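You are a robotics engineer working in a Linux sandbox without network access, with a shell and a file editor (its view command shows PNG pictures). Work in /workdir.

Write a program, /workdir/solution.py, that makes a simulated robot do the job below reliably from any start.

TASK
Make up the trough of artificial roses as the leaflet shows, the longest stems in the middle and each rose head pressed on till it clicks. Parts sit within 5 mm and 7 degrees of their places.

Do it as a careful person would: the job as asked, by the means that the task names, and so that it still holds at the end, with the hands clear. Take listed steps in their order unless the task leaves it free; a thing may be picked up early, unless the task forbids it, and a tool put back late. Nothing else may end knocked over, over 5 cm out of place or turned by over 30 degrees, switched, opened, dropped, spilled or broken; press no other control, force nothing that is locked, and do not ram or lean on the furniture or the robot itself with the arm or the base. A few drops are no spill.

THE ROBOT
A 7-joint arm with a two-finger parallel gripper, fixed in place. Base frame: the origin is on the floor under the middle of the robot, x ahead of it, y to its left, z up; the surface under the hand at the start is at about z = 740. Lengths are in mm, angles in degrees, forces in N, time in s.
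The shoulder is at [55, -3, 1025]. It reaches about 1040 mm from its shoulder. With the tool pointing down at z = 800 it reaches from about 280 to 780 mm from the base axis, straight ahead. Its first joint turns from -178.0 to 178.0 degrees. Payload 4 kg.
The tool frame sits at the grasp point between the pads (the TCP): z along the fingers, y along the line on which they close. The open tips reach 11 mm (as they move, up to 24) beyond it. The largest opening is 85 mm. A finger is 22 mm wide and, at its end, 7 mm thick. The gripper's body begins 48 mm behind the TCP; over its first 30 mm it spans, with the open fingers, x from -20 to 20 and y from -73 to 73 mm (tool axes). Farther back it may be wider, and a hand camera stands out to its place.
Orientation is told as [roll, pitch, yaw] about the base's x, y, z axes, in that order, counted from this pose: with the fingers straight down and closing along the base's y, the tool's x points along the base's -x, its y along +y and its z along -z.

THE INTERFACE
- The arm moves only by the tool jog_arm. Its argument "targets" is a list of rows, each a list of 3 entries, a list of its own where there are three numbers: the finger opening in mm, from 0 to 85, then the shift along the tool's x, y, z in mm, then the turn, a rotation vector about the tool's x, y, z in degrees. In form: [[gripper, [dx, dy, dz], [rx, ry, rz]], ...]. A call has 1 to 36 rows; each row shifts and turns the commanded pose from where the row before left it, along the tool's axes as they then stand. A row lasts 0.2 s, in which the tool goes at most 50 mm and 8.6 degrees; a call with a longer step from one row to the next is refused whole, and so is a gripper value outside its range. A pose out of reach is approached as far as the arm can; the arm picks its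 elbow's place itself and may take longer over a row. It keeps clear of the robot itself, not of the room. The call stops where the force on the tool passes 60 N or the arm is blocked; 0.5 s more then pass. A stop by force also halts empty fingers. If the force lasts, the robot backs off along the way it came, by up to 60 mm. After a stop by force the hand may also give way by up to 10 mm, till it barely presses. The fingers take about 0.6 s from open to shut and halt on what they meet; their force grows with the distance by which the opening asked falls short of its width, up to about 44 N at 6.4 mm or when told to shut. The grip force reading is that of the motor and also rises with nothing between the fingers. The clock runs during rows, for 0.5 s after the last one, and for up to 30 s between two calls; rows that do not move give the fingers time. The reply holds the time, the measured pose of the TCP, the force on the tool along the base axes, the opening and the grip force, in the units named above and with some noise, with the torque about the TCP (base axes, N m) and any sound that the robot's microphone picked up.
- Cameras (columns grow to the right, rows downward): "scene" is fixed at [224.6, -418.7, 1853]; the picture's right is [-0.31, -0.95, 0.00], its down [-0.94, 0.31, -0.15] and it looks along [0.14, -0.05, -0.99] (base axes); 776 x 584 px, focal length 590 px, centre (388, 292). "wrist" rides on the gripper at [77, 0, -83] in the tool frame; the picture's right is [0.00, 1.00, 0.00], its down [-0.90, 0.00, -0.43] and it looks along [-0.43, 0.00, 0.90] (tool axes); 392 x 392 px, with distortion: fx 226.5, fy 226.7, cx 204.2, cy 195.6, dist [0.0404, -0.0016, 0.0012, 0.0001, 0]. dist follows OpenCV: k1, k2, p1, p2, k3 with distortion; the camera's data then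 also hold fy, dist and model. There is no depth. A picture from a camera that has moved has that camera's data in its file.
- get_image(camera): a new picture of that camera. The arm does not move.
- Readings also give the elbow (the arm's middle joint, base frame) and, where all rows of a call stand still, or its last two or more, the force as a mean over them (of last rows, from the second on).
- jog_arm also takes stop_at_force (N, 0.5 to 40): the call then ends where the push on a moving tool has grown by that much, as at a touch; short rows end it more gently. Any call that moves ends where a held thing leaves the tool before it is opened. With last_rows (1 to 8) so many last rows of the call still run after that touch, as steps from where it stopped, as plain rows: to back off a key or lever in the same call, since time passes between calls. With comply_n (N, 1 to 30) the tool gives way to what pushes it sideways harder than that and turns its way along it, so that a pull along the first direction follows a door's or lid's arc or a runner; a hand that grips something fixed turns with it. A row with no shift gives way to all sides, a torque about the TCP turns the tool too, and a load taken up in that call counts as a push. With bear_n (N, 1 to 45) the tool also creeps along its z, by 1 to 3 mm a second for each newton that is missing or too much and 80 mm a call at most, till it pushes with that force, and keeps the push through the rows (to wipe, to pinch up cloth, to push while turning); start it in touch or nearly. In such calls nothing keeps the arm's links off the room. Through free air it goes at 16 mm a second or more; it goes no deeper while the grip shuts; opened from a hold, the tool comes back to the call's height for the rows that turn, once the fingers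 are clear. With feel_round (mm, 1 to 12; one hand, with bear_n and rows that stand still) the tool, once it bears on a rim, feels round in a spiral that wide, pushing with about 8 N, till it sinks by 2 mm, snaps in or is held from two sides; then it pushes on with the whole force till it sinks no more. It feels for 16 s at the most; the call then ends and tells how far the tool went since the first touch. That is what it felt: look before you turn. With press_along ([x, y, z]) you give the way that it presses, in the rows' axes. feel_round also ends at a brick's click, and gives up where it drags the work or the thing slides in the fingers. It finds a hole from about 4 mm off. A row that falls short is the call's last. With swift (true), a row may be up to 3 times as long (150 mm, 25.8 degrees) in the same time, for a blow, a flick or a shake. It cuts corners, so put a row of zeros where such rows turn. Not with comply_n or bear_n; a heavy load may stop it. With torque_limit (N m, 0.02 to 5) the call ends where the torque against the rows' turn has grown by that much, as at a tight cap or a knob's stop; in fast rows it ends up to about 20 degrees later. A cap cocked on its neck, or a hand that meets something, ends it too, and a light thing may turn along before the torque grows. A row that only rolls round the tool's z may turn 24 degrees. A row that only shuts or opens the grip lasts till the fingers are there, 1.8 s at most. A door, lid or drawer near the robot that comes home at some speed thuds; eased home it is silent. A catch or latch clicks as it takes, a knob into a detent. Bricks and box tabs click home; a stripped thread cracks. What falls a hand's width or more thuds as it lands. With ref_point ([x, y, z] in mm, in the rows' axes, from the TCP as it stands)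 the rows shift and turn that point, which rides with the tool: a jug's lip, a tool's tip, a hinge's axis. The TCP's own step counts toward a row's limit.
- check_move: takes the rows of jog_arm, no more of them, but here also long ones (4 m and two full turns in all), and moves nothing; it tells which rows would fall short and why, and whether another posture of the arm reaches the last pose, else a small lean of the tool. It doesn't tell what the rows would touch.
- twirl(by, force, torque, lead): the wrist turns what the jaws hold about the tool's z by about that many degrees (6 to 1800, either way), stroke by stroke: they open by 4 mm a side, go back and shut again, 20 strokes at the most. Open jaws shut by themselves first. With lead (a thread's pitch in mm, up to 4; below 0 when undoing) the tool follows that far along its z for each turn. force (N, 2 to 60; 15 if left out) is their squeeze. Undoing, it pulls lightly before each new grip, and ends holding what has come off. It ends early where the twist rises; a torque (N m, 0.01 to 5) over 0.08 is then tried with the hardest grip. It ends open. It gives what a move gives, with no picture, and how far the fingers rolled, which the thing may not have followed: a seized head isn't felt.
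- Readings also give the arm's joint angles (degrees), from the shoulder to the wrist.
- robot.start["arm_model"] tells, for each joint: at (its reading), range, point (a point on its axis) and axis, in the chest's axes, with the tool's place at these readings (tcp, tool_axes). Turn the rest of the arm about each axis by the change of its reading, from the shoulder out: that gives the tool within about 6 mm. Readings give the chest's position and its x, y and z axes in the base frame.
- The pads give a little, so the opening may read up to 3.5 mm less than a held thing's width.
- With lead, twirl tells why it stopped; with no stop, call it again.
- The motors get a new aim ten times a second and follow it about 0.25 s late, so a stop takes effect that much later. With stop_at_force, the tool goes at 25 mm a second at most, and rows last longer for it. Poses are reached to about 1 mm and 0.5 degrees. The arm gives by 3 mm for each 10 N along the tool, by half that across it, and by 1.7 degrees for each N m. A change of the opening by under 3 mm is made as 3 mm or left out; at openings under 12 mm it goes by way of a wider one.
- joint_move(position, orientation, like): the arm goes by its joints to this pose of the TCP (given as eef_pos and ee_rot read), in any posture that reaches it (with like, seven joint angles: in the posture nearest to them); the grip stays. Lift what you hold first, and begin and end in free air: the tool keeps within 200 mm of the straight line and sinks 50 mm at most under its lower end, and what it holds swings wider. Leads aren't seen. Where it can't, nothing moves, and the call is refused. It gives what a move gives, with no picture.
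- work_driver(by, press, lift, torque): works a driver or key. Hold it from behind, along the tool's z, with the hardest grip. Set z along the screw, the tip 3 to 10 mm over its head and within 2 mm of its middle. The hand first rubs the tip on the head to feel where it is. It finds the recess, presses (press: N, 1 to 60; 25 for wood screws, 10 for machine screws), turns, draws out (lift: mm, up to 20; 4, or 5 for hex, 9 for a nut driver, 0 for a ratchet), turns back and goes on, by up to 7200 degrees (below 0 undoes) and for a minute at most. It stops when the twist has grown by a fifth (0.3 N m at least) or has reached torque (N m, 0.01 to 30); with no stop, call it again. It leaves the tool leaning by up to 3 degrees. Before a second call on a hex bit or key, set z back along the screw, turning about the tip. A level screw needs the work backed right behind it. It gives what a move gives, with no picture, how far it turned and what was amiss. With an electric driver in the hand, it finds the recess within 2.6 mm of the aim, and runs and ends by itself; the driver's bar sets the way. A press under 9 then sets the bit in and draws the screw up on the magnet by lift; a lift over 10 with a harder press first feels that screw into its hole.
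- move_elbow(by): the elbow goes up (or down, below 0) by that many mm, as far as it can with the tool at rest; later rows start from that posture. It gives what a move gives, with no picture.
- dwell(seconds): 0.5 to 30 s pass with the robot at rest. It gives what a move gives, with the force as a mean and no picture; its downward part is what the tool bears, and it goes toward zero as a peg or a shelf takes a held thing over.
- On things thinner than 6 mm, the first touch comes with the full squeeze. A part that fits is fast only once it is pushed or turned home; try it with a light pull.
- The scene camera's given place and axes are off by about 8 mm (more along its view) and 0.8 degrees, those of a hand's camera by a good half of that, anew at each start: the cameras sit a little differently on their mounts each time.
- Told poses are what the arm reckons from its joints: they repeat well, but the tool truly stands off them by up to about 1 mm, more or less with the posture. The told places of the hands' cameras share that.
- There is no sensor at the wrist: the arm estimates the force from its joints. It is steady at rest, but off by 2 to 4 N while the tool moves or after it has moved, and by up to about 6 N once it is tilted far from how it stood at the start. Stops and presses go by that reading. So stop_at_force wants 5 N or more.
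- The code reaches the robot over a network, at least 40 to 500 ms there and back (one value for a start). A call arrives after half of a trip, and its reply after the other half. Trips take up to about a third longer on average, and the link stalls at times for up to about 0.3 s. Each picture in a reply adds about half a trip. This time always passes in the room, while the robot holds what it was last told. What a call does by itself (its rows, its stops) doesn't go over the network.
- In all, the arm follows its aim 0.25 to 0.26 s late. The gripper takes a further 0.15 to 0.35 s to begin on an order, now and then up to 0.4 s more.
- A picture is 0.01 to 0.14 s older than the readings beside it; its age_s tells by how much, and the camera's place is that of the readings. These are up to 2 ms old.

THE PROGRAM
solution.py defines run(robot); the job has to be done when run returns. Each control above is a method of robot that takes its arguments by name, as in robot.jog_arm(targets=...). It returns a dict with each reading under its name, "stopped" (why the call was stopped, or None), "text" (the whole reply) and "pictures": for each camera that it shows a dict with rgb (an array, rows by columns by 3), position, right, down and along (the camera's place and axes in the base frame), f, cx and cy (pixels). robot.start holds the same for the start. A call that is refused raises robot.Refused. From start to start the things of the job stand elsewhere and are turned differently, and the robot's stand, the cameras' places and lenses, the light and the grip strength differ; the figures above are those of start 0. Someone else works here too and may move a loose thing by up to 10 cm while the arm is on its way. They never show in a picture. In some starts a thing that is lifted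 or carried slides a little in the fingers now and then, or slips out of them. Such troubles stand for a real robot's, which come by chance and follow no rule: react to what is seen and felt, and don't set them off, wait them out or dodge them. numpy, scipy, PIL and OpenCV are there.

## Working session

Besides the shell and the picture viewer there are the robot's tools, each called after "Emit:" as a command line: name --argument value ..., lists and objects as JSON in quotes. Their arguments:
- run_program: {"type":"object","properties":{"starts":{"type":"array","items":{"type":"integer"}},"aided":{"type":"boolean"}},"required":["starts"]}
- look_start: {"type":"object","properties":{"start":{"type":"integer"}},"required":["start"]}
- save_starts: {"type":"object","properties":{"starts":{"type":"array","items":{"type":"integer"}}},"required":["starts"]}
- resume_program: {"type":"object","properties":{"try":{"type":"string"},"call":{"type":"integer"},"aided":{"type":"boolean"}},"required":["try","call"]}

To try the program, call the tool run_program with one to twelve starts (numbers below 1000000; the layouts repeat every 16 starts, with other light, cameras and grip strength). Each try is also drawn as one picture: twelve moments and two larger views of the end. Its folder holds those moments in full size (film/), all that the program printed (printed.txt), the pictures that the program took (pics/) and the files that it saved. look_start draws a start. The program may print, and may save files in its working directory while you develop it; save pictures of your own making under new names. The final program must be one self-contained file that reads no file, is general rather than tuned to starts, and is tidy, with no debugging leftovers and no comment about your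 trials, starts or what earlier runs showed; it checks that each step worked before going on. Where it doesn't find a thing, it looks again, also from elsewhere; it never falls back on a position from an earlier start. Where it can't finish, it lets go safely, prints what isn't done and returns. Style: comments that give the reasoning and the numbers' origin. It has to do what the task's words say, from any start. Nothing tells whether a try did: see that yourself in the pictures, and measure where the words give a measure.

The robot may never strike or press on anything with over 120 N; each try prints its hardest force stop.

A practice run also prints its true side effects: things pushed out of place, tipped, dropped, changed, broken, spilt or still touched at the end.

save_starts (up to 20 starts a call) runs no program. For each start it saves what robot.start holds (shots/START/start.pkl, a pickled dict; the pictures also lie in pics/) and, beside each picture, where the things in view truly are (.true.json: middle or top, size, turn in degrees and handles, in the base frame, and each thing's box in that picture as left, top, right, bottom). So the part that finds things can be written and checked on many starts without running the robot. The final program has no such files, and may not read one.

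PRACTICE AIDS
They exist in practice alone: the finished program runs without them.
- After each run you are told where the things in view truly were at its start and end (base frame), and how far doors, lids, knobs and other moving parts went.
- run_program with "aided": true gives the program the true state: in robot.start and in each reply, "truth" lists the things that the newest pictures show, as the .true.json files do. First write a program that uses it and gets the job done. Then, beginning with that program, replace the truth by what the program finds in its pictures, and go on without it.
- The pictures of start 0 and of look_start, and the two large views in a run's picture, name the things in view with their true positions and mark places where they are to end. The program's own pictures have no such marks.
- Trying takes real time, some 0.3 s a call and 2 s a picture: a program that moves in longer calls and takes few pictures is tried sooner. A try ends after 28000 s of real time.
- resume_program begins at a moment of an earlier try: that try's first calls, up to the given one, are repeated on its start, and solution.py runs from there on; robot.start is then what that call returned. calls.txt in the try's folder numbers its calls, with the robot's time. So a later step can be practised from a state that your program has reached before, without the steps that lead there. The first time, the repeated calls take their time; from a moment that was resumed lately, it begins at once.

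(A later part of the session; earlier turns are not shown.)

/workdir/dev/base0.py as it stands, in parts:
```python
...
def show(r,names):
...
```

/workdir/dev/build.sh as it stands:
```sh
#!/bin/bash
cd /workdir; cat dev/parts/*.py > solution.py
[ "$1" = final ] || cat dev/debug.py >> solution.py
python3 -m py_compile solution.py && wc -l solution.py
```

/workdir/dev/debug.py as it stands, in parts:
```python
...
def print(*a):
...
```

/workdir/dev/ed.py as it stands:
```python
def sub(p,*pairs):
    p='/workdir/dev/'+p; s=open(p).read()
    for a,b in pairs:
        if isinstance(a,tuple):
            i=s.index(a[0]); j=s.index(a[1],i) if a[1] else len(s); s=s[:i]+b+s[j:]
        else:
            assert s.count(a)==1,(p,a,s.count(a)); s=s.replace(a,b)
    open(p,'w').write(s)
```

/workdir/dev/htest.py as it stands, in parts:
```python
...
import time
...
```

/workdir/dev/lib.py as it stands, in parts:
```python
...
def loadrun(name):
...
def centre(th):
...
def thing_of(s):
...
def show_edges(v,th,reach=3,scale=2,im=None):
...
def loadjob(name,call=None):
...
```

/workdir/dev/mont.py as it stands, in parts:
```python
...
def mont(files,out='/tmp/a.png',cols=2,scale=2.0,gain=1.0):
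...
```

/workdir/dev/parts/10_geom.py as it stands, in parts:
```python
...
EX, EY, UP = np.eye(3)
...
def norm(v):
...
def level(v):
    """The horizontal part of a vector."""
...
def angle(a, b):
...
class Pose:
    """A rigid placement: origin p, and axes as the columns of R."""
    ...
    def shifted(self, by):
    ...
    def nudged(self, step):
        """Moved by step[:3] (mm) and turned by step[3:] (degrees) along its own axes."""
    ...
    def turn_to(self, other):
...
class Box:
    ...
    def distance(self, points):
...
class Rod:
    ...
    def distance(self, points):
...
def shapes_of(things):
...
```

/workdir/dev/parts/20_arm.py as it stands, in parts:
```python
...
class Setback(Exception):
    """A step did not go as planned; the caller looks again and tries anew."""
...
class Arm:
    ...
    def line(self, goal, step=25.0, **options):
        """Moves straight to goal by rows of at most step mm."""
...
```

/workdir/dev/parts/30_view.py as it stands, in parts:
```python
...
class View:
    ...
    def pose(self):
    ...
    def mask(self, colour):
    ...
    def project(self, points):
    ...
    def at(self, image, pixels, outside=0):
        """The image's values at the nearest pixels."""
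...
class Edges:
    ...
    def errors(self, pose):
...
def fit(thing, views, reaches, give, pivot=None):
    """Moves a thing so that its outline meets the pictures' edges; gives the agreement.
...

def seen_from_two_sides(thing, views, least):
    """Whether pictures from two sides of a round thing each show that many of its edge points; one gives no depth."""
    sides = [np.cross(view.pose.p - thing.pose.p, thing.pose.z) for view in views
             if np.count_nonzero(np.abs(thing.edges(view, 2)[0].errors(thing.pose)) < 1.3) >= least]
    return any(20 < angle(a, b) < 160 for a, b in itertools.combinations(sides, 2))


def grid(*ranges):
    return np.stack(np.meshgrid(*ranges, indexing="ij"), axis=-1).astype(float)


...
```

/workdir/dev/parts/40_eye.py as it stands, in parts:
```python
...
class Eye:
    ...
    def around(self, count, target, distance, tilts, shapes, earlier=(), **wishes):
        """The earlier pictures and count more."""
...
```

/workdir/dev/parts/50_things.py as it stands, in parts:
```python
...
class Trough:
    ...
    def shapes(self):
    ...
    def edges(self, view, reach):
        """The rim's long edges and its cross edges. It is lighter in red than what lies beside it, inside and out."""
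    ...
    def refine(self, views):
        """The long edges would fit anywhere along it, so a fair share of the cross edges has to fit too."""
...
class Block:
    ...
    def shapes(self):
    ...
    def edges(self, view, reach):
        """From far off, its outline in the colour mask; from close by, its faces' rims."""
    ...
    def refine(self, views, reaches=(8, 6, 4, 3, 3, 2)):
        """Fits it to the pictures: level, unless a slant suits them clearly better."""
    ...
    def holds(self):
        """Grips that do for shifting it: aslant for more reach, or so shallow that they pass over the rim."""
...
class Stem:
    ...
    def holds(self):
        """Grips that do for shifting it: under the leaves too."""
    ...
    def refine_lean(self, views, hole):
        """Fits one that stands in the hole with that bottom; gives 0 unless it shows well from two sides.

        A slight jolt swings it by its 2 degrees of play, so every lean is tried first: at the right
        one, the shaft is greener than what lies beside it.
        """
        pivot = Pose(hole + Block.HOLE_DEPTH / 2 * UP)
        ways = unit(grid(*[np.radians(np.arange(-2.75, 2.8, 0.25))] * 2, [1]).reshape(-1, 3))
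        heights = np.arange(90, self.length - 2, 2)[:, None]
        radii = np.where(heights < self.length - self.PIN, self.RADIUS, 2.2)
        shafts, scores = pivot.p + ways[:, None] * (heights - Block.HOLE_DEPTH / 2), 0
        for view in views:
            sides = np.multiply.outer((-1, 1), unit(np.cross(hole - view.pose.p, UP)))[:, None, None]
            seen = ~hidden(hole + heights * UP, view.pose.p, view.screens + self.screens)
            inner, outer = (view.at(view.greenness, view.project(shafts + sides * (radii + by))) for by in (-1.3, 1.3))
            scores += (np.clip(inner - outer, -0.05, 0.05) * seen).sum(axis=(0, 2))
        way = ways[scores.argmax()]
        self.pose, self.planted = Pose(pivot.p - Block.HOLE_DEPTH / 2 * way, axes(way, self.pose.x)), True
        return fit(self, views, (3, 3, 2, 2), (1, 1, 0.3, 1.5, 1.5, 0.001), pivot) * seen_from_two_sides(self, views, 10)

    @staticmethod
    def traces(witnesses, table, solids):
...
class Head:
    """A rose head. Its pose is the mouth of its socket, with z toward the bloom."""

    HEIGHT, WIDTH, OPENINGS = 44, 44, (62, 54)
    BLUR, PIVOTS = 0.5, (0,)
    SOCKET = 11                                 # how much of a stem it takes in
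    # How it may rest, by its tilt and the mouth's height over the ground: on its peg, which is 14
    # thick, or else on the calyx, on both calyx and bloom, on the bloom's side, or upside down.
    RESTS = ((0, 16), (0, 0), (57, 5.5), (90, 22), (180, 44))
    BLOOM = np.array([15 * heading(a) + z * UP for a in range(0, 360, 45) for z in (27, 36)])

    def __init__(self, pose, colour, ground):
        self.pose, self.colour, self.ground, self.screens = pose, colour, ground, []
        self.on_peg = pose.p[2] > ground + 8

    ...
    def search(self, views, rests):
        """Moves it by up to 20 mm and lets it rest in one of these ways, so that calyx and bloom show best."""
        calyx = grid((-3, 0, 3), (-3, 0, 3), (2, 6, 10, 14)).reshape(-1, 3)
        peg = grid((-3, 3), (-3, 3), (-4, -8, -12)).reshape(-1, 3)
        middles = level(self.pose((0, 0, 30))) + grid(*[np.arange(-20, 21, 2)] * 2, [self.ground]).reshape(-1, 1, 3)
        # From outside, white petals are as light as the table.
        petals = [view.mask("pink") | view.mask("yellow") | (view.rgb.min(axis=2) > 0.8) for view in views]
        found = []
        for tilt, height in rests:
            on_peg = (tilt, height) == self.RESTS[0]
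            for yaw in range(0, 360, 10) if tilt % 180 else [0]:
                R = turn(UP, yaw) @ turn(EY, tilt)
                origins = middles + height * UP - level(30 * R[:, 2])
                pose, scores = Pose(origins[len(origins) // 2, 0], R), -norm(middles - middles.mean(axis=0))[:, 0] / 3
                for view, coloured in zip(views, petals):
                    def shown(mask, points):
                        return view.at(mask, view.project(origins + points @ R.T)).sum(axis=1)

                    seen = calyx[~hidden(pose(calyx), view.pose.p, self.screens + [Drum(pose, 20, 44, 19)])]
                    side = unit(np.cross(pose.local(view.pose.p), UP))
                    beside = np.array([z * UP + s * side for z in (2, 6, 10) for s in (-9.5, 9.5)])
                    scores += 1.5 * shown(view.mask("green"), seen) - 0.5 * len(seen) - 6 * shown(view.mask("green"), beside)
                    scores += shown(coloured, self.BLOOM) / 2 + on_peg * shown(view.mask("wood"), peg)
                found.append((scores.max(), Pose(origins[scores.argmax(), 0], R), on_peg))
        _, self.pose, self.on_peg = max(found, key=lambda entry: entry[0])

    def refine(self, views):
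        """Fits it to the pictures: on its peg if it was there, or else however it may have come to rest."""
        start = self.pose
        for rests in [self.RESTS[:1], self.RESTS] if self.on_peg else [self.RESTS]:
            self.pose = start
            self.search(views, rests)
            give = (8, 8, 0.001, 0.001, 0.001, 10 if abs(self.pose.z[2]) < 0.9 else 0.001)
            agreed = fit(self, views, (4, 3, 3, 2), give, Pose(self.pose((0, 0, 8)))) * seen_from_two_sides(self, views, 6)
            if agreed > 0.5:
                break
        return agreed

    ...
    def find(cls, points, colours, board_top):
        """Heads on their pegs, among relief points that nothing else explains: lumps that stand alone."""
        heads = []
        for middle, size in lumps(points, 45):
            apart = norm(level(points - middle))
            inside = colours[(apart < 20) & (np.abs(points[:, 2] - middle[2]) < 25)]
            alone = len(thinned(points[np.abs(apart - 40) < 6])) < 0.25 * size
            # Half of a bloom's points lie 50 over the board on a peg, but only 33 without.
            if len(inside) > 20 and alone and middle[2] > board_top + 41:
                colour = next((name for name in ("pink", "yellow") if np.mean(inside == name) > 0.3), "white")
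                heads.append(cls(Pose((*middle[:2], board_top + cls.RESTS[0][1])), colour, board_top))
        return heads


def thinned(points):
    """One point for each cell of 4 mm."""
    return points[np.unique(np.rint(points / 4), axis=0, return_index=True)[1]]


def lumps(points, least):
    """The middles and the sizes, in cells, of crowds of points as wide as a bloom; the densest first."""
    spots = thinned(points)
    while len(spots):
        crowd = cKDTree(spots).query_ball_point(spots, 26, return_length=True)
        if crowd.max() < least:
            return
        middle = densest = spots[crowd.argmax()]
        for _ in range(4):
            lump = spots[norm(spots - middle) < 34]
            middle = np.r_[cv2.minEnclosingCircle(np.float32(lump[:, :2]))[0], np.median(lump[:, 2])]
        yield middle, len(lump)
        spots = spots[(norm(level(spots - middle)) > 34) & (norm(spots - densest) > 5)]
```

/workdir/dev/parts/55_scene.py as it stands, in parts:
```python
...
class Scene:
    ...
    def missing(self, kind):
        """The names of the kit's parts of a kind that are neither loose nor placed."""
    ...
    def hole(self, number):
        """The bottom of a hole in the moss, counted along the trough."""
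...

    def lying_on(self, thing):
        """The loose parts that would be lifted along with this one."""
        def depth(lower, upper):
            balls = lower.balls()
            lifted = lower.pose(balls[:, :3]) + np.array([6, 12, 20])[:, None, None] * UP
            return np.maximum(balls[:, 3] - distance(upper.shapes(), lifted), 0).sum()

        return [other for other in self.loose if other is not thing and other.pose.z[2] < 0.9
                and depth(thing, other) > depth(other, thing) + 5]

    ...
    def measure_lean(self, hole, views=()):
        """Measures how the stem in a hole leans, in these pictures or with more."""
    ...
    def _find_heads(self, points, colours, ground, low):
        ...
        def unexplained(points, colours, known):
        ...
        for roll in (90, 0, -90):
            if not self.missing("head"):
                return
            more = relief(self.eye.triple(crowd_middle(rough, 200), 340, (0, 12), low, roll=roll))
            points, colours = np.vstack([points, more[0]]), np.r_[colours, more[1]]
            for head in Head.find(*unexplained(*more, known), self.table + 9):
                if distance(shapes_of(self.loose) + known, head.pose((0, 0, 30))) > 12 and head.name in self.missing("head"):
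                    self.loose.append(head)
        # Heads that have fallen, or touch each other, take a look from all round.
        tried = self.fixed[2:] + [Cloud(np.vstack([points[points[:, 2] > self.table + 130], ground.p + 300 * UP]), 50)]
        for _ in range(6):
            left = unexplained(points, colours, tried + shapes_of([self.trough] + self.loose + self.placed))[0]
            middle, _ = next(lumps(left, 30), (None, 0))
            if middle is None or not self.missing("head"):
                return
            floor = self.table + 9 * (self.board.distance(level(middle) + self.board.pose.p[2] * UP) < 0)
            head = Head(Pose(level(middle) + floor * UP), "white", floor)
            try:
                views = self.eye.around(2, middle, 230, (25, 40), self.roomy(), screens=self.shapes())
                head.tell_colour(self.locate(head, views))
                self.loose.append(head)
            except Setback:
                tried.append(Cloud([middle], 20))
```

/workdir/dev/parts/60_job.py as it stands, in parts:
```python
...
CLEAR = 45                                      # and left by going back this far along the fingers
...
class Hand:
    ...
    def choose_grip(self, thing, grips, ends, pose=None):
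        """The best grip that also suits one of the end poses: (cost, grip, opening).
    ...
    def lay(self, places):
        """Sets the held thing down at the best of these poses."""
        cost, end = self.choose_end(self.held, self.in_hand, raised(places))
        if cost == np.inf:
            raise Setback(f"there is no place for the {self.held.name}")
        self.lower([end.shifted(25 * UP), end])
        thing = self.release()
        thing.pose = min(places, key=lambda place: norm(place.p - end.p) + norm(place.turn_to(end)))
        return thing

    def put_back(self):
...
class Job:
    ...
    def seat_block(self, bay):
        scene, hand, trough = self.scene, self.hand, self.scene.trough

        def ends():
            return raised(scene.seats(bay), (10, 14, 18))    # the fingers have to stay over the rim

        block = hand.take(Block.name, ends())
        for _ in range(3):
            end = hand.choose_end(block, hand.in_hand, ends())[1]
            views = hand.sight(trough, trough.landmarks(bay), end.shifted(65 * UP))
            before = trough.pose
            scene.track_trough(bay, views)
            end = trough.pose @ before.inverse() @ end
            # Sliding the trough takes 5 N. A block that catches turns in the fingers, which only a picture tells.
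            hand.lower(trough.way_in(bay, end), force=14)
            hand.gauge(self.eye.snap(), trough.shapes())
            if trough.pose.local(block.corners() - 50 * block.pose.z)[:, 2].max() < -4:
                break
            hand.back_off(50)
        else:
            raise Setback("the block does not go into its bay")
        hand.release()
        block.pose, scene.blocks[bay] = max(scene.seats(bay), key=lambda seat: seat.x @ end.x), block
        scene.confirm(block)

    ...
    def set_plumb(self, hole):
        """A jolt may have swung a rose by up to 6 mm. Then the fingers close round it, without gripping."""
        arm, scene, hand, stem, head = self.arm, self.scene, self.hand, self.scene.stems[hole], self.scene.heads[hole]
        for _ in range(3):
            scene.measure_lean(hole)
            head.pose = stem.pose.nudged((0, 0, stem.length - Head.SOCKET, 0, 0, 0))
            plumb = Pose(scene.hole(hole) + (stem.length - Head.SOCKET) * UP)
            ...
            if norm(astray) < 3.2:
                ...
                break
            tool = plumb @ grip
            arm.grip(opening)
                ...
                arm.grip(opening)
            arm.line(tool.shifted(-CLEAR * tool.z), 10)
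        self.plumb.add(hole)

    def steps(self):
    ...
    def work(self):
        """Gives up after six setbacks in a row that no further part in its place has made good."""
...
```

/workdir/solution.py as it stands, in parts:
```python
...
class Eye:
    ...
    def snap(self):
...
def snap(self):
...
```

```bash
cd /workdir && cat > /tmp/e.py <<'E'
import sys; sys.path.insert(0,'/workdir/dev')
from ed import sub
sub('parts/50_things.py',
('''        for middle, size in lumps(points, 45):
            apart = norm(level(points - middle))
            inside = colours[(apart < 20) & (np.abs(points[:, 2] - middle[2]) < 25)]
            alone = len(thinned(points[np.abs(apart - 40) < 6])) < 0.25 * size
''','''        for middle, alone in lumps(points, 45):
            inside = colours[(norm(level(points - middle)) < 20) & (np.abs(points[:, 2] - middle[2]) < 25)]
'''),
(('''def thinned(points):''',None),
'''def lumps(points, least):
    """Crowds of points as wide as a bloom, in that many cells of 4 mm: their middles, and whether they stand alone."""
    spots = cells = points[np.unique(np.rint(points / 4), axis=0, return_index=True)[1]]
    while len(spots):
        crowd = cKDTree(spots).query_ball_point(spots, 26, return_length=True)
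        if crowd.max() < least:
            return
        middle = densest = spots[crowd.argmax()]
        for _ in range(4):
            lump = spots[norm(spots - middle) < 34]
            middle = np.r_[cv2.minEnclosingCircle(np.float32(lump[:, :2]))[0], np.median(lump[:, 2])]
        yield middle, np.count_nonzero(np.abs(norm(level(cells - middle)) - 40) < 6) < 0.25 * len(lump)
        spots = spots[(norm(level(spots - middle)) > 34) & (norm(spots - densest) > 5)]
'''))
sub('parts/55_scene.py',
(('''        # Heads that have fallen, or touch each other''','''            try:
                views = self.eye.around(2, middle'''),
'''        # Heads that have fallen, or touch each other, take a look from all round.
        tried = self.fixed[2:]
        for _ in range(5):
            left = unexplained(points, colours, tried + shapes_of([self.trough] + self.loose + self.placed))[0]
            middle = next((middle for middle, alone in lumps(left, 30) if alone or self.ground(middle) > self.table), None)
            if middle is None or not self.missing("head"):
                return
            head = Head(Pose(level(middle) + self.ground(middle) * UP), "white", self.ground(middle))
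'''),
('''    def lying_on(self, thing):''','''    def ground(self, place):
        """The height of the board under a place, or else of the table."""
        return self.table + 9 * (self.board.distance(level(place) + self.board.pose.p[2] * UP) < 0)

    def lying_on(self, thing):'''))
sub('parts/60_job.py',
('''norm(place.p - end.p) + norm(place.turn_to(end)))
        return thing''','''norm(place.p - end.p) + norm(place.turn_to(end)))
        thing.ground = self.scene.ground(end.p)
        return thing'''))
E
python3 /tmp/e.py; grep -n "ground" dev/parts/55_scene.py | head -40; grep "=====" runs/024_start42/notes.txt | tail -1;  tail -4 runs/024_start42/notes.txt; grep "=====\|PRINT" runs/024_start36/notes.txt | sed -n 11,14p
```

```text
59:    def ground(self, place):
204:        ground = Pose(level(trough.pose.p) + self.table * UP, trough.pose.R)
206:        toward = ground.R @ (0, -0.3, 1) + level(self.arm.rng.uniform(-0.15, 0.15, 3))
207:        triples = [self.eye.triple(ground((u, v, 0)), 500, (12, 22), high, toward=toward, roll=roll)
218:        ground = Pose(level(self.trough.pose.p) + self.table * UP, self.trough.pose.R)
220:        self.board = board = find_board(views, ground)
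225:        self._find_blocks(views, ground, low)
226:        views += self._find_stems(views, ground, low)
229:        self._find_heads(points, colours, ground, low)
266:    def _find_blocks(self, views, ground, low):
273:                    self.loose += Block.find(views, ground, height, shapes_of(others + self.loose + self.placed))
276:            views.append(self.eye.look(ground((u, 0, 0)), 450, (15, 30), low, views))
278:    def _find_stems(self, overview, ground, low):
292:            aim = crowd_middle(traces, 230) if len(traces) > 20 else ground.p
298:    def _find_heads(self, points, colours, ground, low):
301:            keep = (np.abs(points[:, 2] - self.table - 70) < 55) & (colours != "green") & (norm(points - ground.p) < 700)
306:        rough = [middle for middle, _ in lumps(unexplained(points, colours, known)[0], 45)] or [ground.p]
319:            middle = next((middle for middle, alone in lumps(left, 30) if alone or self.ground(middle) > self.table), None)
322:            head = Head(Pose(level(middle) + self.ground(middle) * UP), "white", self.ground(middle))
[634|p165] ===== press_head 3 clock 959.2
[659|p171] lower left 6.5 force [-0.3  0.2  1.5]
[662|p171] jog_arm None [-2.  2. 19.] [538.5, -123.5, 984.1] 43.6 ['heard: snap']
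[668|p172] bloom [172] white rose head err[-0.   0.6 -1. ] t0.0/0 True
[669|p172] PRINT The trough is made up.
[438|p109] ===== press_head 1 clock 753.0
[473|p116] ===== press_head 4 clock 818.0
[513|p125] PRINT Setback: the head does not click.
[565|p143] ===== press_head 4 clock 949.7
```

```bash
cd /workdir && sed -i 's/self\.ground(/self.surface(/g; s/def ground(self/def surface(self/' dev/parts/55_scene.py && sed -i 's/thing.ground = self.scene.ground(end.p)/thing.surface = self.scene.surface(end.p)/' dev/parts/60_job.py && python3 - <<'E'
import sys; sys.path.insert(0,'/workdir/dev')
from ed import sub
sub('parts/50_things.py',('''pose, colour, ground):
        self.pose, self.colour, self.ground, self.screens = pose, colour, ground, []
        self.on_peg = pose.p[2] > ground + 8''','''pose, colour, surface):
        self.pose, self.colour, self.surface, self.screens = pose, colour, surface, []
        self.on_peg = pose.p[2] > surface + 8'''),('[self.ground]','[self.surface]'),("height over the ground: on its peg","height over the surface: on its peg"))
E
cat > dev/trial.py <<'E'
sc = job.scene
name = open('/workdir/dev/resume.txt').read().split()[0]
if name == '024_start42':
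    head = sc.loose.pop(); head.pose = Pose(sc.hole(3) + 174 * UP); head.on_peg = False; sc.heads[3] = head
    job.arm.opening = 54; job.eye.snap()
else:
    sc.known = False
job.work()
E
echo "024_start42 634" > dev/resume.txt; dev/build.sh; python3 -c "import ast;ast.parse(open('solution.py').read())"; sed -n '665,670p' runs/024_start42/calls.txt | cut -c1-100
```

```text
2369 solution.py
665 1003.9 s jog_arm
666 1005.5 s jog_arm
667 1007.3 s jog_arm
668 1007.4 s get_image
669 1008.5 s jog_arm
```

Emit:
resume_program --try "024_start42" --call 668 --aided true

```text
start 42: the program ran to its end; ended at 1150 s after 91 calls; force stops 0; side effects: none; picture: runs/025_start42/film.png
truly, at the start (base frame, mm): moss block middle [432.0, -5.0, 774.0], turned -96.0 degrees; moss block middle [628.0, -195.0, 774.0], turned -90.0 degrees; short stem middle [354.0, 195.0, 815.0], turned -90.0 degrees; medium stem middle [432.0, 196.0, 831.0], turned -90.0 degrees; long stem middle [633.0, 169.0, 764.0], turned 111.0 degrees; long stem middle [431.0, 122.0, 846.0], turned -90.0 degrees; medium stem middle [512.0, 196.0, 831.0], turned -90.0 degrees; short stem middle [354.0, 120.0, 815.0], turned -90.0 degrees; yellow rose head middle [430.0, -320.0, 787.0], turned -90.0 degrees; pink rose head middle [510.0, -395.0, 787.0], turned -90.0 degrees; white rose head middle [350.0, -320.0, 787.0], turned -90.0 degrees; white rose head middle [430.0, -395.0, 787.0], turned -90.0 degrees; pink rose head middle [350.0, -395.0, 787.0], turned -90.0 degrees; yellow rose head middle [510.0, -320.0, 787.0], turned -90.0 degrees; flower trough middle [537.0, -100.0, 772.0], turned -90.0 degrees; flower kit board middle [485.0, -100.0, 758.0], turned -90.0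 degrees
truly, at the end (base frame, mm): moss block middle [537.0, -178.0, 782.0], turned -90.0 degrees; moss block middle [537.0, -22.0, 782.0], turned -90.0 degrees; short stem middle [540.0, 30.0, 835.0], turned -88.0 degrees; medium stem middle [541.0, -178.0, 850.0], turned -89.0 degrees; long stem middle [533.0, -129.0, 865.0], turned 117.0 degrees; long stem middle [537.0, -77.0, 865.0], turned 172.0 degrees; medium stem middle [536.0, -25.0, 850.0], turned 158.0 degrees; short stem middle [533.0, -228.0, 835.0], turned 58.0 degrees; yellow rose head middle [537.0, -231.0, 910.0], turned -44.0 degrees; pink rose head middle [537.0, -22.0, 940.0], turned -60.0 degrees; white rose head middle [536.0, -127.0, 970.0], turned 0.0 degrees; white rose head middle [537.0, -73.0, 970.0], turned -30.0 degrees; pink rose head middle [537.0, -179.0, 940.0], turned -75.0 degrees; yellow rose head middle [536.0, 30.0, 910.0], turned -90.0 degrees; flower trough middle [537.0, -100.0, 772.0], turned -90.0 degrees; flower kit board middle [485.0, -100.0, 758.0], turned -90.0 degrees
The trough is made up.
pics 25 calls 725 cpu 5 wall 143 clock 1139.6
```

```bash
cd /workdir && grep -v measure runs/025_start42/notes.txt | cut -c1-160; echo "024_start36 473" > dev/resume.txt; sed -n '511,516p' runs/024_start36/calls.txt | cut -c1-100
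```

```text
[635|p0] ===== set_plumb 0 clock 1007.4
[641|p2] lean 0 [] +2 short stem err[-4.  -1.3  0.4] t0.9/0 off [-1.1  1.5] [[0.7, 0.4]]
[641|p2] ===== set_plumb 1 clock 1016.1
[645|p4] lean 1 [] +2 medium stem err[0.7 2.8 0.4] t0.4/0 off [0.3 1.2] [[0.4, -0.5]]
[645|p4] ===== set_plumb 2 clock 1020.4
[649|p6] lean 2 [] +2 long stem err[0.1 2.9 0.2] t0.3/0 off [ 0.1 -0.7] [[0.2, 1.5]]
[649|p6] ===== set_plumb 3 clock 1025.4
[653|p8] lean 3 [] +2 long stem err[3.2 2.2 0.4] t0.1/0 off [-0.4 -0.3] [[0.8, -0.1]]
[653|p8] ===== set_plumb 4 clock 1032.1
[661|p10] lean 4 [] +2 medium stem err[-4.7  1.1 -0.6] t2.0/2 off [-4.9 -1.9] [[0.6, -0.0]]
[680|p13] lean 4 [] +2 medium stem err[-4.6  0.1  0.5] t0.2/0 off [ 0.1 -1.1] [[0.6, 0.2]]
[680|p13] ===== set_plumb 5 clock 1076.2
[685|p15] lean 5 [] +2 short stem err[ 2.2 -1.5  0.5] t2.8/2 off [-2.6 -5.6] [[0.2, 1.8]]
[698|p18] lean 5 [] +2 short stem err[ 2.1 -1.6 -0.4] t2.2/1 off [ 2.1 -4.1] [[0.8, 1.2]]
[715|p23] lean 5 [] +4 short stem err[ 3.  -1.7  0.4] t2.0/0 off [-1.3 -4.1] [[1.9, 1.1]]
[725|p24] PRINT The trough is made up.
511 876.3 s jog_arm
512 877.6 s jog_arm
513 881.0 s jog_arm
514 881.9 s jog_arm
515 885.9 s jog_arm
516 886.1 s get_image
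```

Emit:
resume_program --try "024_start36" --call 524 --aided true

```text
start 36: the program ran to its end; ended at 2444 s after 758 calls; force stops 0; side effects: none; picture: runs/026_start36/film.png
truly, at the start (base frame, mm): moss block middle [368.0, -354.0, 774.0], turned -44.0 degrees; moss block middle [640.0, -504.0, 770.0], turned 101.0 degrees; short stem middle [565.0, -77.0, 815.0], turned -135.0 degrees; medium stem middle [621.0, -131.0, 831.0], turned -135.0 degrees; long stem middle [751.0, -266.0, 758.0], turned -116.0 degrees; long stem middle [568.0, -184.0, 846.0], turned -135.0 degrees; medium stem middle [707.0, -220.0, 767.0], turned -14.0 degrees; short stem middle [491.0, -143.0, 764.0], turned 22.0 degrees; yellow rose head middle [254.0, -495.0, 787.0], turned -135.0 degrees; pink rose head middle [258.0, -605.0, 787.0], turned -135.0 degrees; white rose head middle [198.0, -438.0, 787.0], turned -135.0 degrees; white rose head middle [201.0, -548.0, 787.0], turned -135.0 degrees; pink rose head middle [145.0, -491.0, 787.0], turned -135.0 degrees; yellow rose head middle [311.0, -552.0, 787.0], turned -135.0 degrees
truly, at the end (base frame, mm): moss block middle [538.0, -360.0, 782.0], turned -135.0 degrees; moss block middle [430.0, -470.0, 782.0], turned 45.0 degrees; short stem middle [571.0, -320.0, 835.0], turned 46.0 degrees; medium stem middle [541.0, -358.0, 850.0], turned -63.0 degrees; long stem middle [469.0, -430.0, 865.0], turned -43.0 degrees; long stem middle [503.0, -399.0, 866.0], turned -176.0 degrees; medium stem middle [435.0, -467.0, 850.0], turned -44.0 degrees; short stem middle [397.0, -504.0, 835.0], turned -64.0 degrees; yellow rose head middle [574.0, -322.0, 910.0], turned -135.0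 degrees; pink rose head middle [538.0, -360.0, 940.0], turned -90.0 degrees; white rose head middle [198.0, -438.0, 787.0], turned -133.0 degrees; white rose head middle [201.0, -548.0, 787.0], turned -135.0 degrees; pink rose head middle [194.0, -467.0, 771.0], turned 15.0 degrees; yellow rose head middle [394.0, -506.0, 910.0], turned -136.0 degrees; flower trough middle [484.0, -415.0, 772.0], turned -135.0 degrees; flower kit board middle [449.0, -378.0, 758.0], turned -135.0 degrees
Setback: the pictures lack: pink rose head.
Setback: the pictures lack: pink rose head.
Setback: the pictures lack: pink rose head.
Setback: the pictures lack: pink rose head.
Setback: the pictures lack: pink rose head.
Setback: the pictures lack: pink rose head.
Not done: pink rose head, white rose head, white rose head, the check of rose 1, the check of rose 2, the check of rose 3, the check of rose 4, the check of rose 5, the check of rose 6.
pics 268 calls 1231 cpu 209 wall 1749 clock 2437.3
```

```bash
cd /workdir && grep -v "^   " runs/026_start36/notes.txt | head -22 | cut -c1-170; cat > /tmp/a.py <<'E'
import sys; sys.path.insert(0,'/workdir/dev')
from lib import *
ims=[]
d,V,job=loadjob('025_start42'); sc=job.scene; b=sc.stems[5]; b.screens=sc.shapes(b)
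for ns in ((14,15),(17,18),(20,21,22,23)):
    vs=[V[n] for n in ns]; q=b.refine_lean(vs,sc.hole(5)); print(q,(b.top-sc.hole(5)).round(1))
    for v in vs:
        im=show_edges(v,b,2,5); c=np.clip(v.project(b.pose((0,0,100))),41,392-41)*5; x,y=int(c[0]),int(c[1])
        ims.append(im[y-200:y+200,x-200:x+200].copy())
mont(ims,cols=4,scale=1)
E
python3 /tmp/a.py
```

```text
[504|p10] measure 0 [1, 2, 3, 4, 5, 6, 7, 8, 9, 10] trough [ 483.5 -414.3  771.3] t0.0 q0.96 moved 0.9
[536|p23] measure FAILED 1 [20, 21, 22, 23] white rose head!!pink rose head err[ -0.1 -10.2  -0.9] t0.0/180
[544|p25] measure FAILED 2 [20, 21, 22, 23, 24, 25] white rose head!!pink rose head err[ -0.1 -10.2  -0.9] t0.0/180
[553|p27] measure FAILED 3 [20, 21, 22, 23, 24, 25, 26, 27] white rose head!!pink rose head err[ -0.1 -10.2  -0.9] t0.0/180
[570|p31] measure 4 [28, 29, 30, 31] white rose head err[ 57.4 -56.   -0.9] t0.0/0 q0.79 moved 17.9
[583|p35] measure 5 [32, 33, 34, 35] white rose head!!pink rose head err[ 60.4 -27.6  15.1] t0.0/180 q0.57 moved 22.2
[595|p39] measure 6 [36, 37, 38, 39] white rose head err[110.1  -3.1  -0.9] t0.0/0 q0.74 moved 16.4
[609|p43] measure 7 [40, 41, 42, 43] white rose head err[-0.1 -0.3 -0.9] t0.0/0 q0.97 moved 16.2
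[609|p43] survey table 739.1 missing ['pink rose head'] 
[609|p43] PRINT Setback: the pictures lack: pink rose head.
[639|p54] measure 9 [45, 46, 47, 48, 49, 50, 51, 52, 53, 54] trough [ 483.5 -414.4  771.5] t0.0 q0.92 moved 0.2
[671|p67] measure FAILED 10 [64, 65, 66, 67] white rose head!!pink rose head err[ 5.  -2.5 -0.9] t0.0/180
[677|p69] measure FAILED 11 [64, 65, 66, 67, 68, 69] white rose head!!pink rose head err[ 5.  -2.5 -0.9] t0.0/180
[681|p71] measure FAILED 12 [64, 65, 66, 67, 68, 69, 70, 71] white rose head!!pink rose head err[ 5.  -2.5 -0.9] t0.0/180
[693|p75] measure 13 [72, 73, 74, 75] white rose head err[109.6  -3.3  -0.9] t0.0/0 q0.81 moved 21.1
[703|p79] measure 14 [76, 77, 78, 79] white rose head err[ 56.7 -56.5  -0.9] t0.0/0 q0.70 moved 17.0
[714|p83] measure 15 [80, 81, 82, 83] white rose head!!pink rose head err[-49.6 -24.2  15.1] t0.0/180 q0.54 moved 19.4
[727|p87] measure 16 [84, 85, 86, 87] white rose head!!pink rose head err[ 60.5 -27.2  15.1] t0.0/180 q0.51 moved 18.4
[727|p87] survey table 739.1 missing ['pink rose head'] 
[727|p87] PRINT Setback: the pictures lack: pink rose head.
[756|p98] measure 18 [89, 90, 91, 92, 93, 94, 95, 96, 97, 98] trough [ 483.6 -414.2  771.7] t0.0 q0.86 moved 0.3
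[790|p111] measure FAILED 19 [108, 109, 110, 111] white rose head!!pink rose head err[ 5.1 -5.8 -0.9] t0.0/180
0.7727272727272727 [ -2.3  -5.2 124.9]
0.926829268292683 [  1.8  -3.5 124.9]
0.7027027027027027 [ -1.4  -3.6 124.9]
```

View /tmp/a.png

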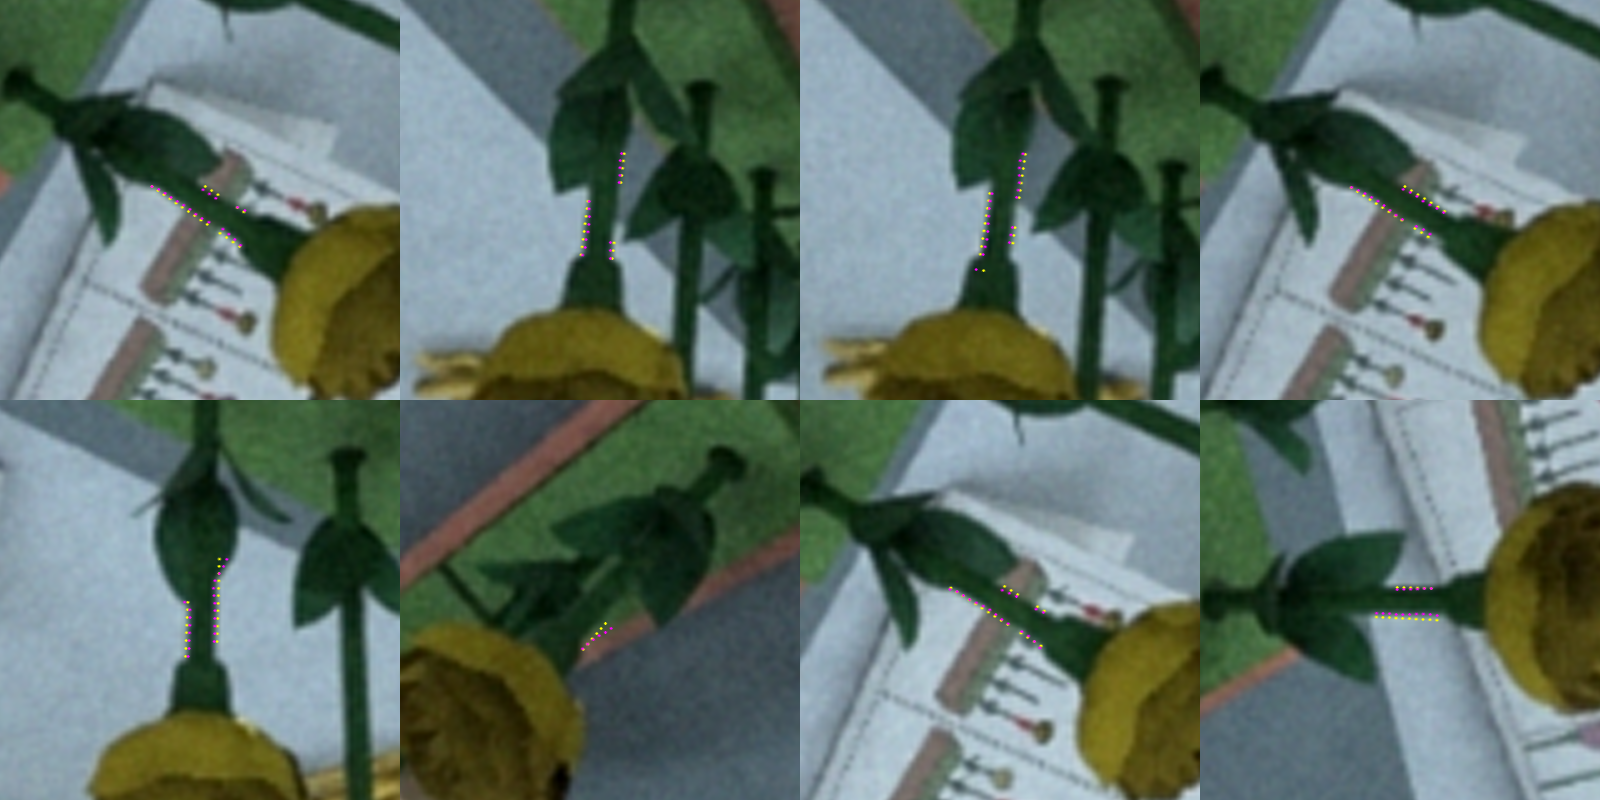

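```bash
cd /workdir && cat > /tmp/a.py <<'E'
import sys; sys.path.insert(0,'/workdir/dev')
from lib import *
ims=[]
d,V=loadrun('026_start36')
for k in (1,3,10,12):
    f=d['fits'][k]; b=thing_of(f['before'][0]); sc=[thing_of(s) for s in f['scene']]
    b.screens=shapes_of([t for t in sc if norm(t.pose.p-b.pose.p)>0.01])
    vs=[V[n] for n in f['views']]; q=b.refine(vs); print(k,q,centre(b).round(1),angle(b.pose.z,UP),[(int(np.sum(np.abs(e.errors(b.pose))<1.3)),e.expected) for v in vs for e in b.edges(v,2)],[centre(t).round() for t in sc if isinstance(t,Head) and t.pose.p[2]<800])
    if k in (3,12):
      for v in vs:
        im=show_edges(v,b,2,4); c=np.clip(v.project(b.pose((0,0,10))),41,392-41)*4; x,y=int(c[0]),int(c[1])
        im=im[y-164:y+164,x-164:x+164].copy(); ims.append(im)
mont(ims,cols=4,scale=0.9)
E
python3 /tmp/a.py
```

```text
1 0.2647058823529412 [ 192.4 -467.5  771. ] 180.0 [(17, np.int64(17)), (11, np.int64(17)), (0, np.int64(17)), (0, np.int64(17))] [array([ 201., -554.,  786.])]
3 0.25735294117647056 [ 193.1 -467.3  771. ] 180.0 [(16, np.int64(17)), (11, np.int64(17)), (0, np.int64(17)), (0, np.int64(17)), (12, np.int64(17)), (12, np.int64(17)), (12, np.int64(17)), (0, np.int64(17))] [array([ 201., -554.,  786.])]
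10 0.3088235294117647 [ 192.7 -467.7  771. ] 180.0 [(17, np.int64(17)), (12, np.int64(17)), (0, np.int64(17)), (0, np.int64(17))] [array([ 204., -553.,  786.])]
12 0.3602941176470588 [ 193.4 -467.   771. ] 180.0 [(12, np.int64(17)), (12, np.int64(17)), (0, np.int64(17)), (0, np.int64(17)), (9, np.int64(17)), (14, np.int64(17)), (12, np.int64(17)), (10, np.int64(17))] [array([ 204., -553.,  786.])]
```

View /tmp/a.png

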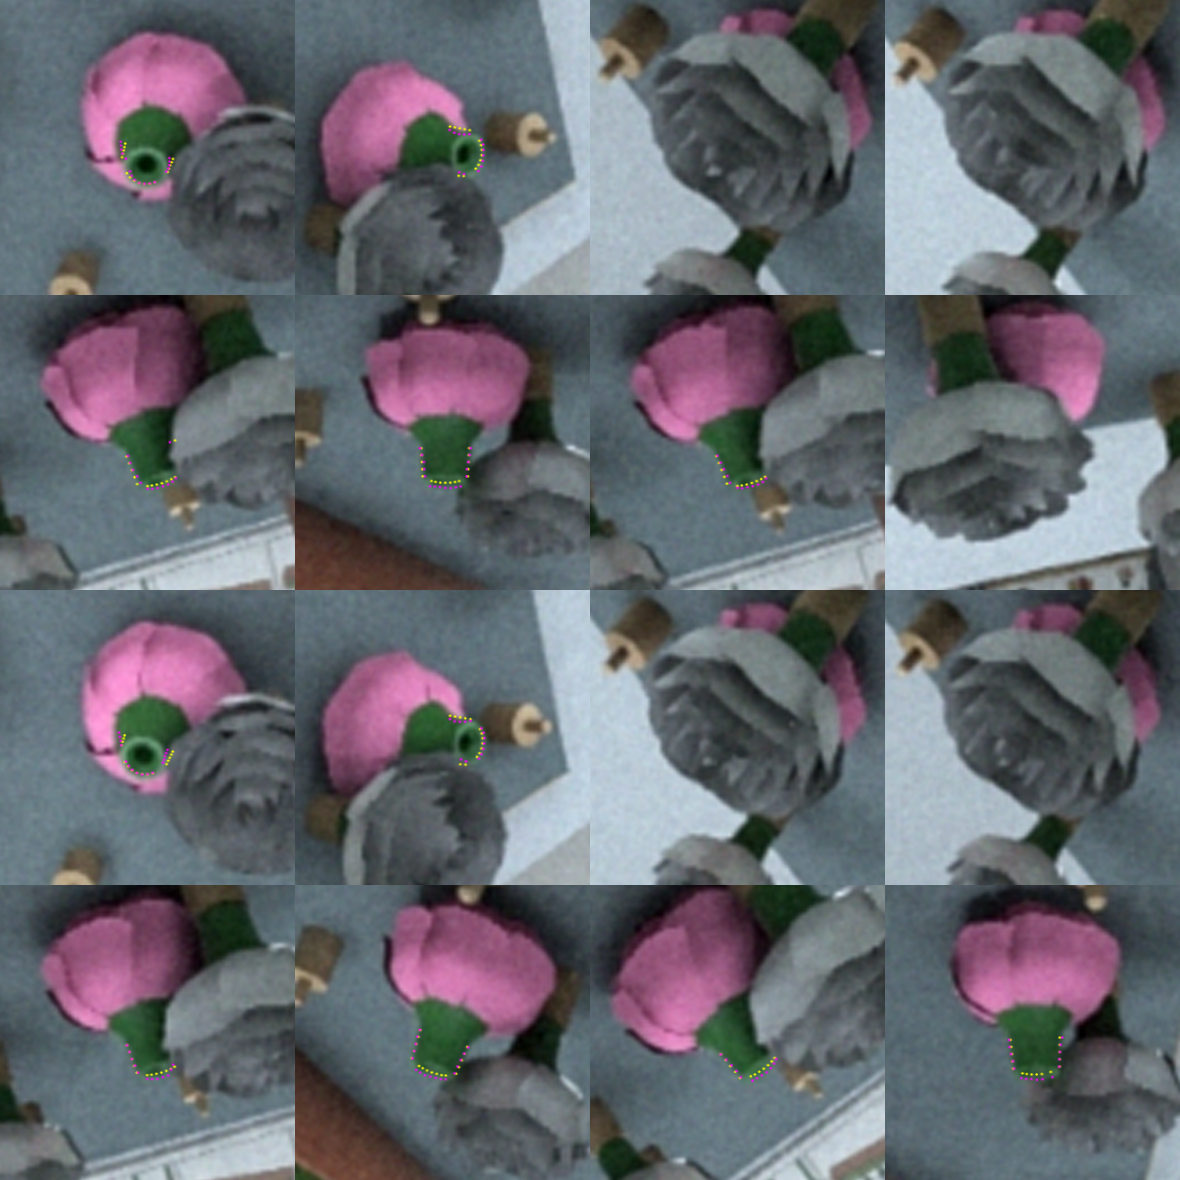

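```bash
cd /workdir && cat > /tmp/e.py <<'E'
import sys; sys.path.insert(0,'/workdir/dev')
from ed import sub
sub('parts/30_view.py',
(('''def seen_from_two_sides''','''def grid('''),'''def agreement_from_two_sides(thing, views, least):
    """The agreement that pictures from two sides of a round thing both reach, since one gives no depth.

    least is how many edge points each of them should show.
    """
    rated = [(np.count_nonzero(np.abs(e.errors(thing.pose)) < 1.1) / max(e.expected, least),
              np.cross(view.pose.p - thing.pose.p, thing.pose.z)) for view in views for e in thing.edges(view, 2)]
    return max((min(a, b) for (a, one), (b, other) in itertools.combinations(rated, 2) if 20 < angle(one, other) < 160), default=0)


'''))
sub('parts/50_things.py',
('''        return fit(self, views, (3, 3, 2, 2), (1, 1, 0.3, 1.5, 1.5, 0.001), pivot) * seen_from_two_sides(self, views, 10)
''','''        fit(self, views, (3, 3, 2, 2), (1, 1, 0.3, 1.5, 1.5, 0.001), pivot)
        return agreement_from_two_sides(self, views, 18)
'''),
('''with that bottom; gives 0 unless it shows well from two sides.''','''with that bottom.'''),
('''            agreed = fit(self, views, (4, 3, 3, 2), give, Pose(self.pose((0, 0, 8)))) * seen_from_two_sides(self, views, 6)
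''','''            fit(self, views, (4, 3, 3, 2), give, Pose(self.pose((0, 0, 8))))
            green = any(view.at(view.mask("green"), view.project(self.pose((0, 0, 4)))) for view in views)
            agreed = agreement_from_two_sides(self, views, 12) if green else 0      # else it is a bare peg
'''))
sub('parts/55_scene.py',
('''& (colours != "green") & (norm(points - ground.p) < 700)''','''& ~np.isin(colours, ("green", "wood")) & (norm(points - ground.p) < 700)'''))
sub('parts/60_job.py',
(('''        for _ in range(3):
            scene.measure_lean(hole)
            head.pose''','''            tool = plumb @ grip'''),
'''        for tries_left in (2, 1, 0):
            scene.measure_lean(hole)
            head.pose = stem.pose.nudged((0, 0, stem.length - Head.SOCKET, 0, 0, 0))
            plumb = Pose(scene.hole(hole) + (stem.length - Head.SOCKET) * UP)
            astray = level(head.pose((0, 0, 22)) - plumb.p)
            if norm(astray) < (3.3 if tries_left else 5):
                self.plumb.add(hole)
                return
            grips = [(grip, cost + 2 * min(angle(grip.y, astray), angle(grip.y, -astray))) for grip, cost in head.holds()]
            _, grip, opening = hand.choose_grip(head, grips, [plumb], plumb)
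            if grip is None or not tries_left:
                continue
'''),
('''            arm.line(tool.shifted(-CLEAR * tool.z), 10)
        self.plumb.add(hole)
''','''            arm.line(tool.shifted(-CLEAR * tool.z), 10)
        raise Setback(f"the {head.name} stands {norm(astray):.1f} mm out of plumb")
'''))
E
python3 /tmp/e.py; python3 dev/htest.py $(ls runs | grep "024_\|026_"); python3 dev/ltest.py $(ls runs | grep "024_") | tr '|' '\n' | grep "q0\.[0-6]" | tr '\n' '|'
```

```text
32 83:w q0.82 e0.5/-1.0 from13 t0/0
33 
34 
35 
36 85:p q0.41 e15.6/-1.0 from17 t90/180 | 88:p q0.35 e15.0/-1.0 from16 t90/180 | 91:p q0.35 e14.8/-1.0 from16 t90/180 | 94:p q0.47 e3.2/-1.0 from21 t180/180 | 97:p q0.41 e15.6/-1.0 from16 t90/180
37 81:y q0.95 e1.6/2.0 from2 t0/0 | 93:p q1.00 e1.8/2.2 from5 t0/0 | 94:p q1.00 e1.8/2.2 from2 t0/0 | 105:w q0.91 e1.4/1.8 from4 t0/0 | 106:w q0.95 e1.3/1.8 from2 t0/0
38 
39 
40 
41 
42 59:y q0.33 e0.2/0.3 from3 t0/0 | 71:p q0.18 e6.7/6.6 from1 t0/0 | 72:p q0.05 e1.0/-1.0 from7 t0/0
44 
36 1:w q0.59 e1.6/-1.0 from10 t180/180 | 2:w q0.65 e1.2/-1.0 from10 t180/180 | 3:w q0.71 e0.9/-1.0 from10 t180/180 | 4:w q0.00 e80.1/80.2 from85 t0/0 | 5:w q0.00 e68.3/68.1 from54 t0/180 | 6:w q0.00 e110.1/110.1 from109 t0/0 | 10:w q0.59 e1.5/-1.0 from6 t180/180 | 11:w q0.59 e0.9/-1.0 from6 t180/180 | 12:w q0.59 e0.6/-1.0 from6 t180/180 | 13:w q0.00 e109.7/109.7 from120 t0/0 | 14:w q0.00 e80.0/80.1 from81 t0/0 | 15:w q0.00 e57.5/57.2 from48 t0/180 | 16:w q0.00 e68.3/68.1 from60 t0/180 | 19:w q0.59 e1.9/-1.0 from8 t180/180 | 20:w q0.71 e1.4/-1.0 from8 t180/180 | 21:w q0.65 e1.1/-1.0 from8 t180/180 | 22:w q0.00 e80.1/80.2 from76 t0/0 | 23:w q0.00 e109.8/109.9 from110 t0/0 | 24:w q0.00 e57.4/57.3 from49 t0/180 | 25:w q0.00 e68.4/68.2 from58 t0/180 | 28:w q0.65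 e1.7/-1.0 from9 t180/180 | 29:w q0.71 e1.2/-1.0 from9 t180/180 | 30:w q0.76 e0.9/-1.0 from9 t180/180 | 31:w q0.00 e110.0/110.0 from113 t0/0 | 32:w q0.00 e57.0/-1.0 from40 t0/180 | 33:w q0.00 e57.2/57.0 from40 t0/180 | 34:w q0.00 e79.9/80.0 from83 t0/0 | 35:w q0.00 e68.3/68.1 from67 t0/180 | 38:w q0.71 e2.5/-1.0 from12 t180/180 | 39:w q0.71 e2.1/-1.0 from12 t180/180 | 40:w q0.71 e1.0/-1.0 from12 t180/180 | 41:w q0.00 e109.8/109.8 from112 t0/0 | 42:w q0.00 e79.7/79.7 from79 t0/0 | 43:w q0.00 e68.3/68.1 from67 t0/180 | 44:w q0.00 e56.9/56.6 from43 t0/180 | 47:w q0.65 e1.8/-1.0 from7 t180/180 | 48:w q0.65 e0.9/-1.0 from7 t180/180 | 49:w q0.71 e0.7/-1.0 from7 t180/180 | 50:w q0.00 e109.9/109.9 from112 t0/0 | 51:w q0.00 e68.7/68.4 from63 t0/180 | 52:w q0.25 e0.4/-1.0 from18 t0/0 | 54:w q0.00 e80.0/80.1 from69 t0/0
 70:q0.20 d1.7 t0.4 5,50 | 91:q0.50 d0.4 t1.6 10,40| 62:q0.00 d0.2 t0.7 0,37 | 70:q0.50 d1.6 t0.2 53,9 |35 63:q0.00 d0.5 t0.7 16,38 | 69:q0.00 d0.2 t0.6 0,37 | 97:q0.00 d1.4 t0.2 70,84| 76:q0.33 d2.1 t0.2 6,50 | 88:q0.61 d1.0 t0.1 69,43| 68:q0.44 d5.1 t1.5 8,25 | 72:q0.33 d3.8 t1.6 6,6 | 80:q0.05 d-1.0 t3.0 3,4 | 81:q0.26 d-1.0 t3.3 14,21 |
```

```bash
cd /workdir && dev/build.sh
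```

```text
2376 solution.py
```

Emit:
resume_program --try "024_start36" --call 524 --aided true

```text
start 36: the program ran to its end; ended at 3124 s after 1009 calls; force stops 0; side effects: none; picture: runs/027_start36/film.png
truly, at the start (base frame, mm): moss block middle [368.0, -354.0, 774.0], turned -44.0 degrees; moss block middle [640.0, -504.0, 770.0], turned 101.0 degrees; short stem middle [565.0, -77.0, 815.0], turned -135.0 degrees; medium stem middle [621.0, -131.0, 831.0], turned -135.0 degrees; long stem middle [751.0, -266.0, 758.0], turned -116.0 degrees; long stem middle [568.0, -184.0, 846.0], turned -135.0 degrees; medium stem middle [707.0, -220.0, 767.0], turned -14.0 degrees; short stem middle [491.0, -143.0, 764.0], turned 22.0 degrees; yellow rose head middle [254.0, -495.0, 787.0], turned -135.0 degrees; pink rose head middle [258.0, -605.0, 787.0], turned -135.0 degrees; white rose head middle [198.0, -438.0, 787.0], turned -135.0 degrees; white rose head middle [201.0, -548.0, 787.0], turned -135.0 degrees; pink rose head middle [145.0, -491.0, 787.0], turned -135.0 degrees; yellow rose head middle [311.0, -552.0, 787.0], turned -135.0 degrees
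truly, at the end (base frame, mm): moss block middle [538.0, -360.0, 782.0], turned -135.0 degrees; moss block middle [430.0, -470.0, 782.0], turned 45.0 degrees; short stem middle [571.0, -320.0, 835.0], turned 46.0 degrees; medium stem middle [541.0, -358.0, 850.0], turned -63.0 degrees; long stem middle [469.0, -430.0, 865.0], turned -43.0 degrees; long stem middle [503.0, -399.0, 866.0], turned -176.0 degrees; medium stem middle [435.0, -467.0, 850.0], turned -44.0 degrees; short stem middle [397.0, -504.0, 835.0], turned -64.0 degrees; yellow rose head middle [574.0, -322.0, 910.0], turned -135.0 degrees; pink rose head middle [538.0, -360.0, 940.0], turned -90.0 degrees; white rose head middle [198.0, -438.0, 787.0], turned -133.0 degrees; white rose head middle [201.0, -548.0, 787.0], turned -135.0 degrees; pink rose head middle [194.0, -467.0, 771.0], turned 15.0 degrees; yellow rose head middle [394.0, -506.0, 910.0], turned -136.0 degrees
Setback: the pictures lack: pink rose head.
Setback: the pictures lack: pink rose head.
Setback: the pictures lack: pink rose head.
Setback: the pictures lack: pink rose head.
Setback: the pictures lack: pink rose head.
Setback: the pictures lack: pink rose head.
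Not done: pink rose head, white rose head, white rose head, the check of rose 1, the check of rose 2, the check of rose 3, the check of rose 4, the check of rose 5, the check of rose 6.
pics 332 calls 1482 cpu 290 wall 2594 clock 3116.8
```

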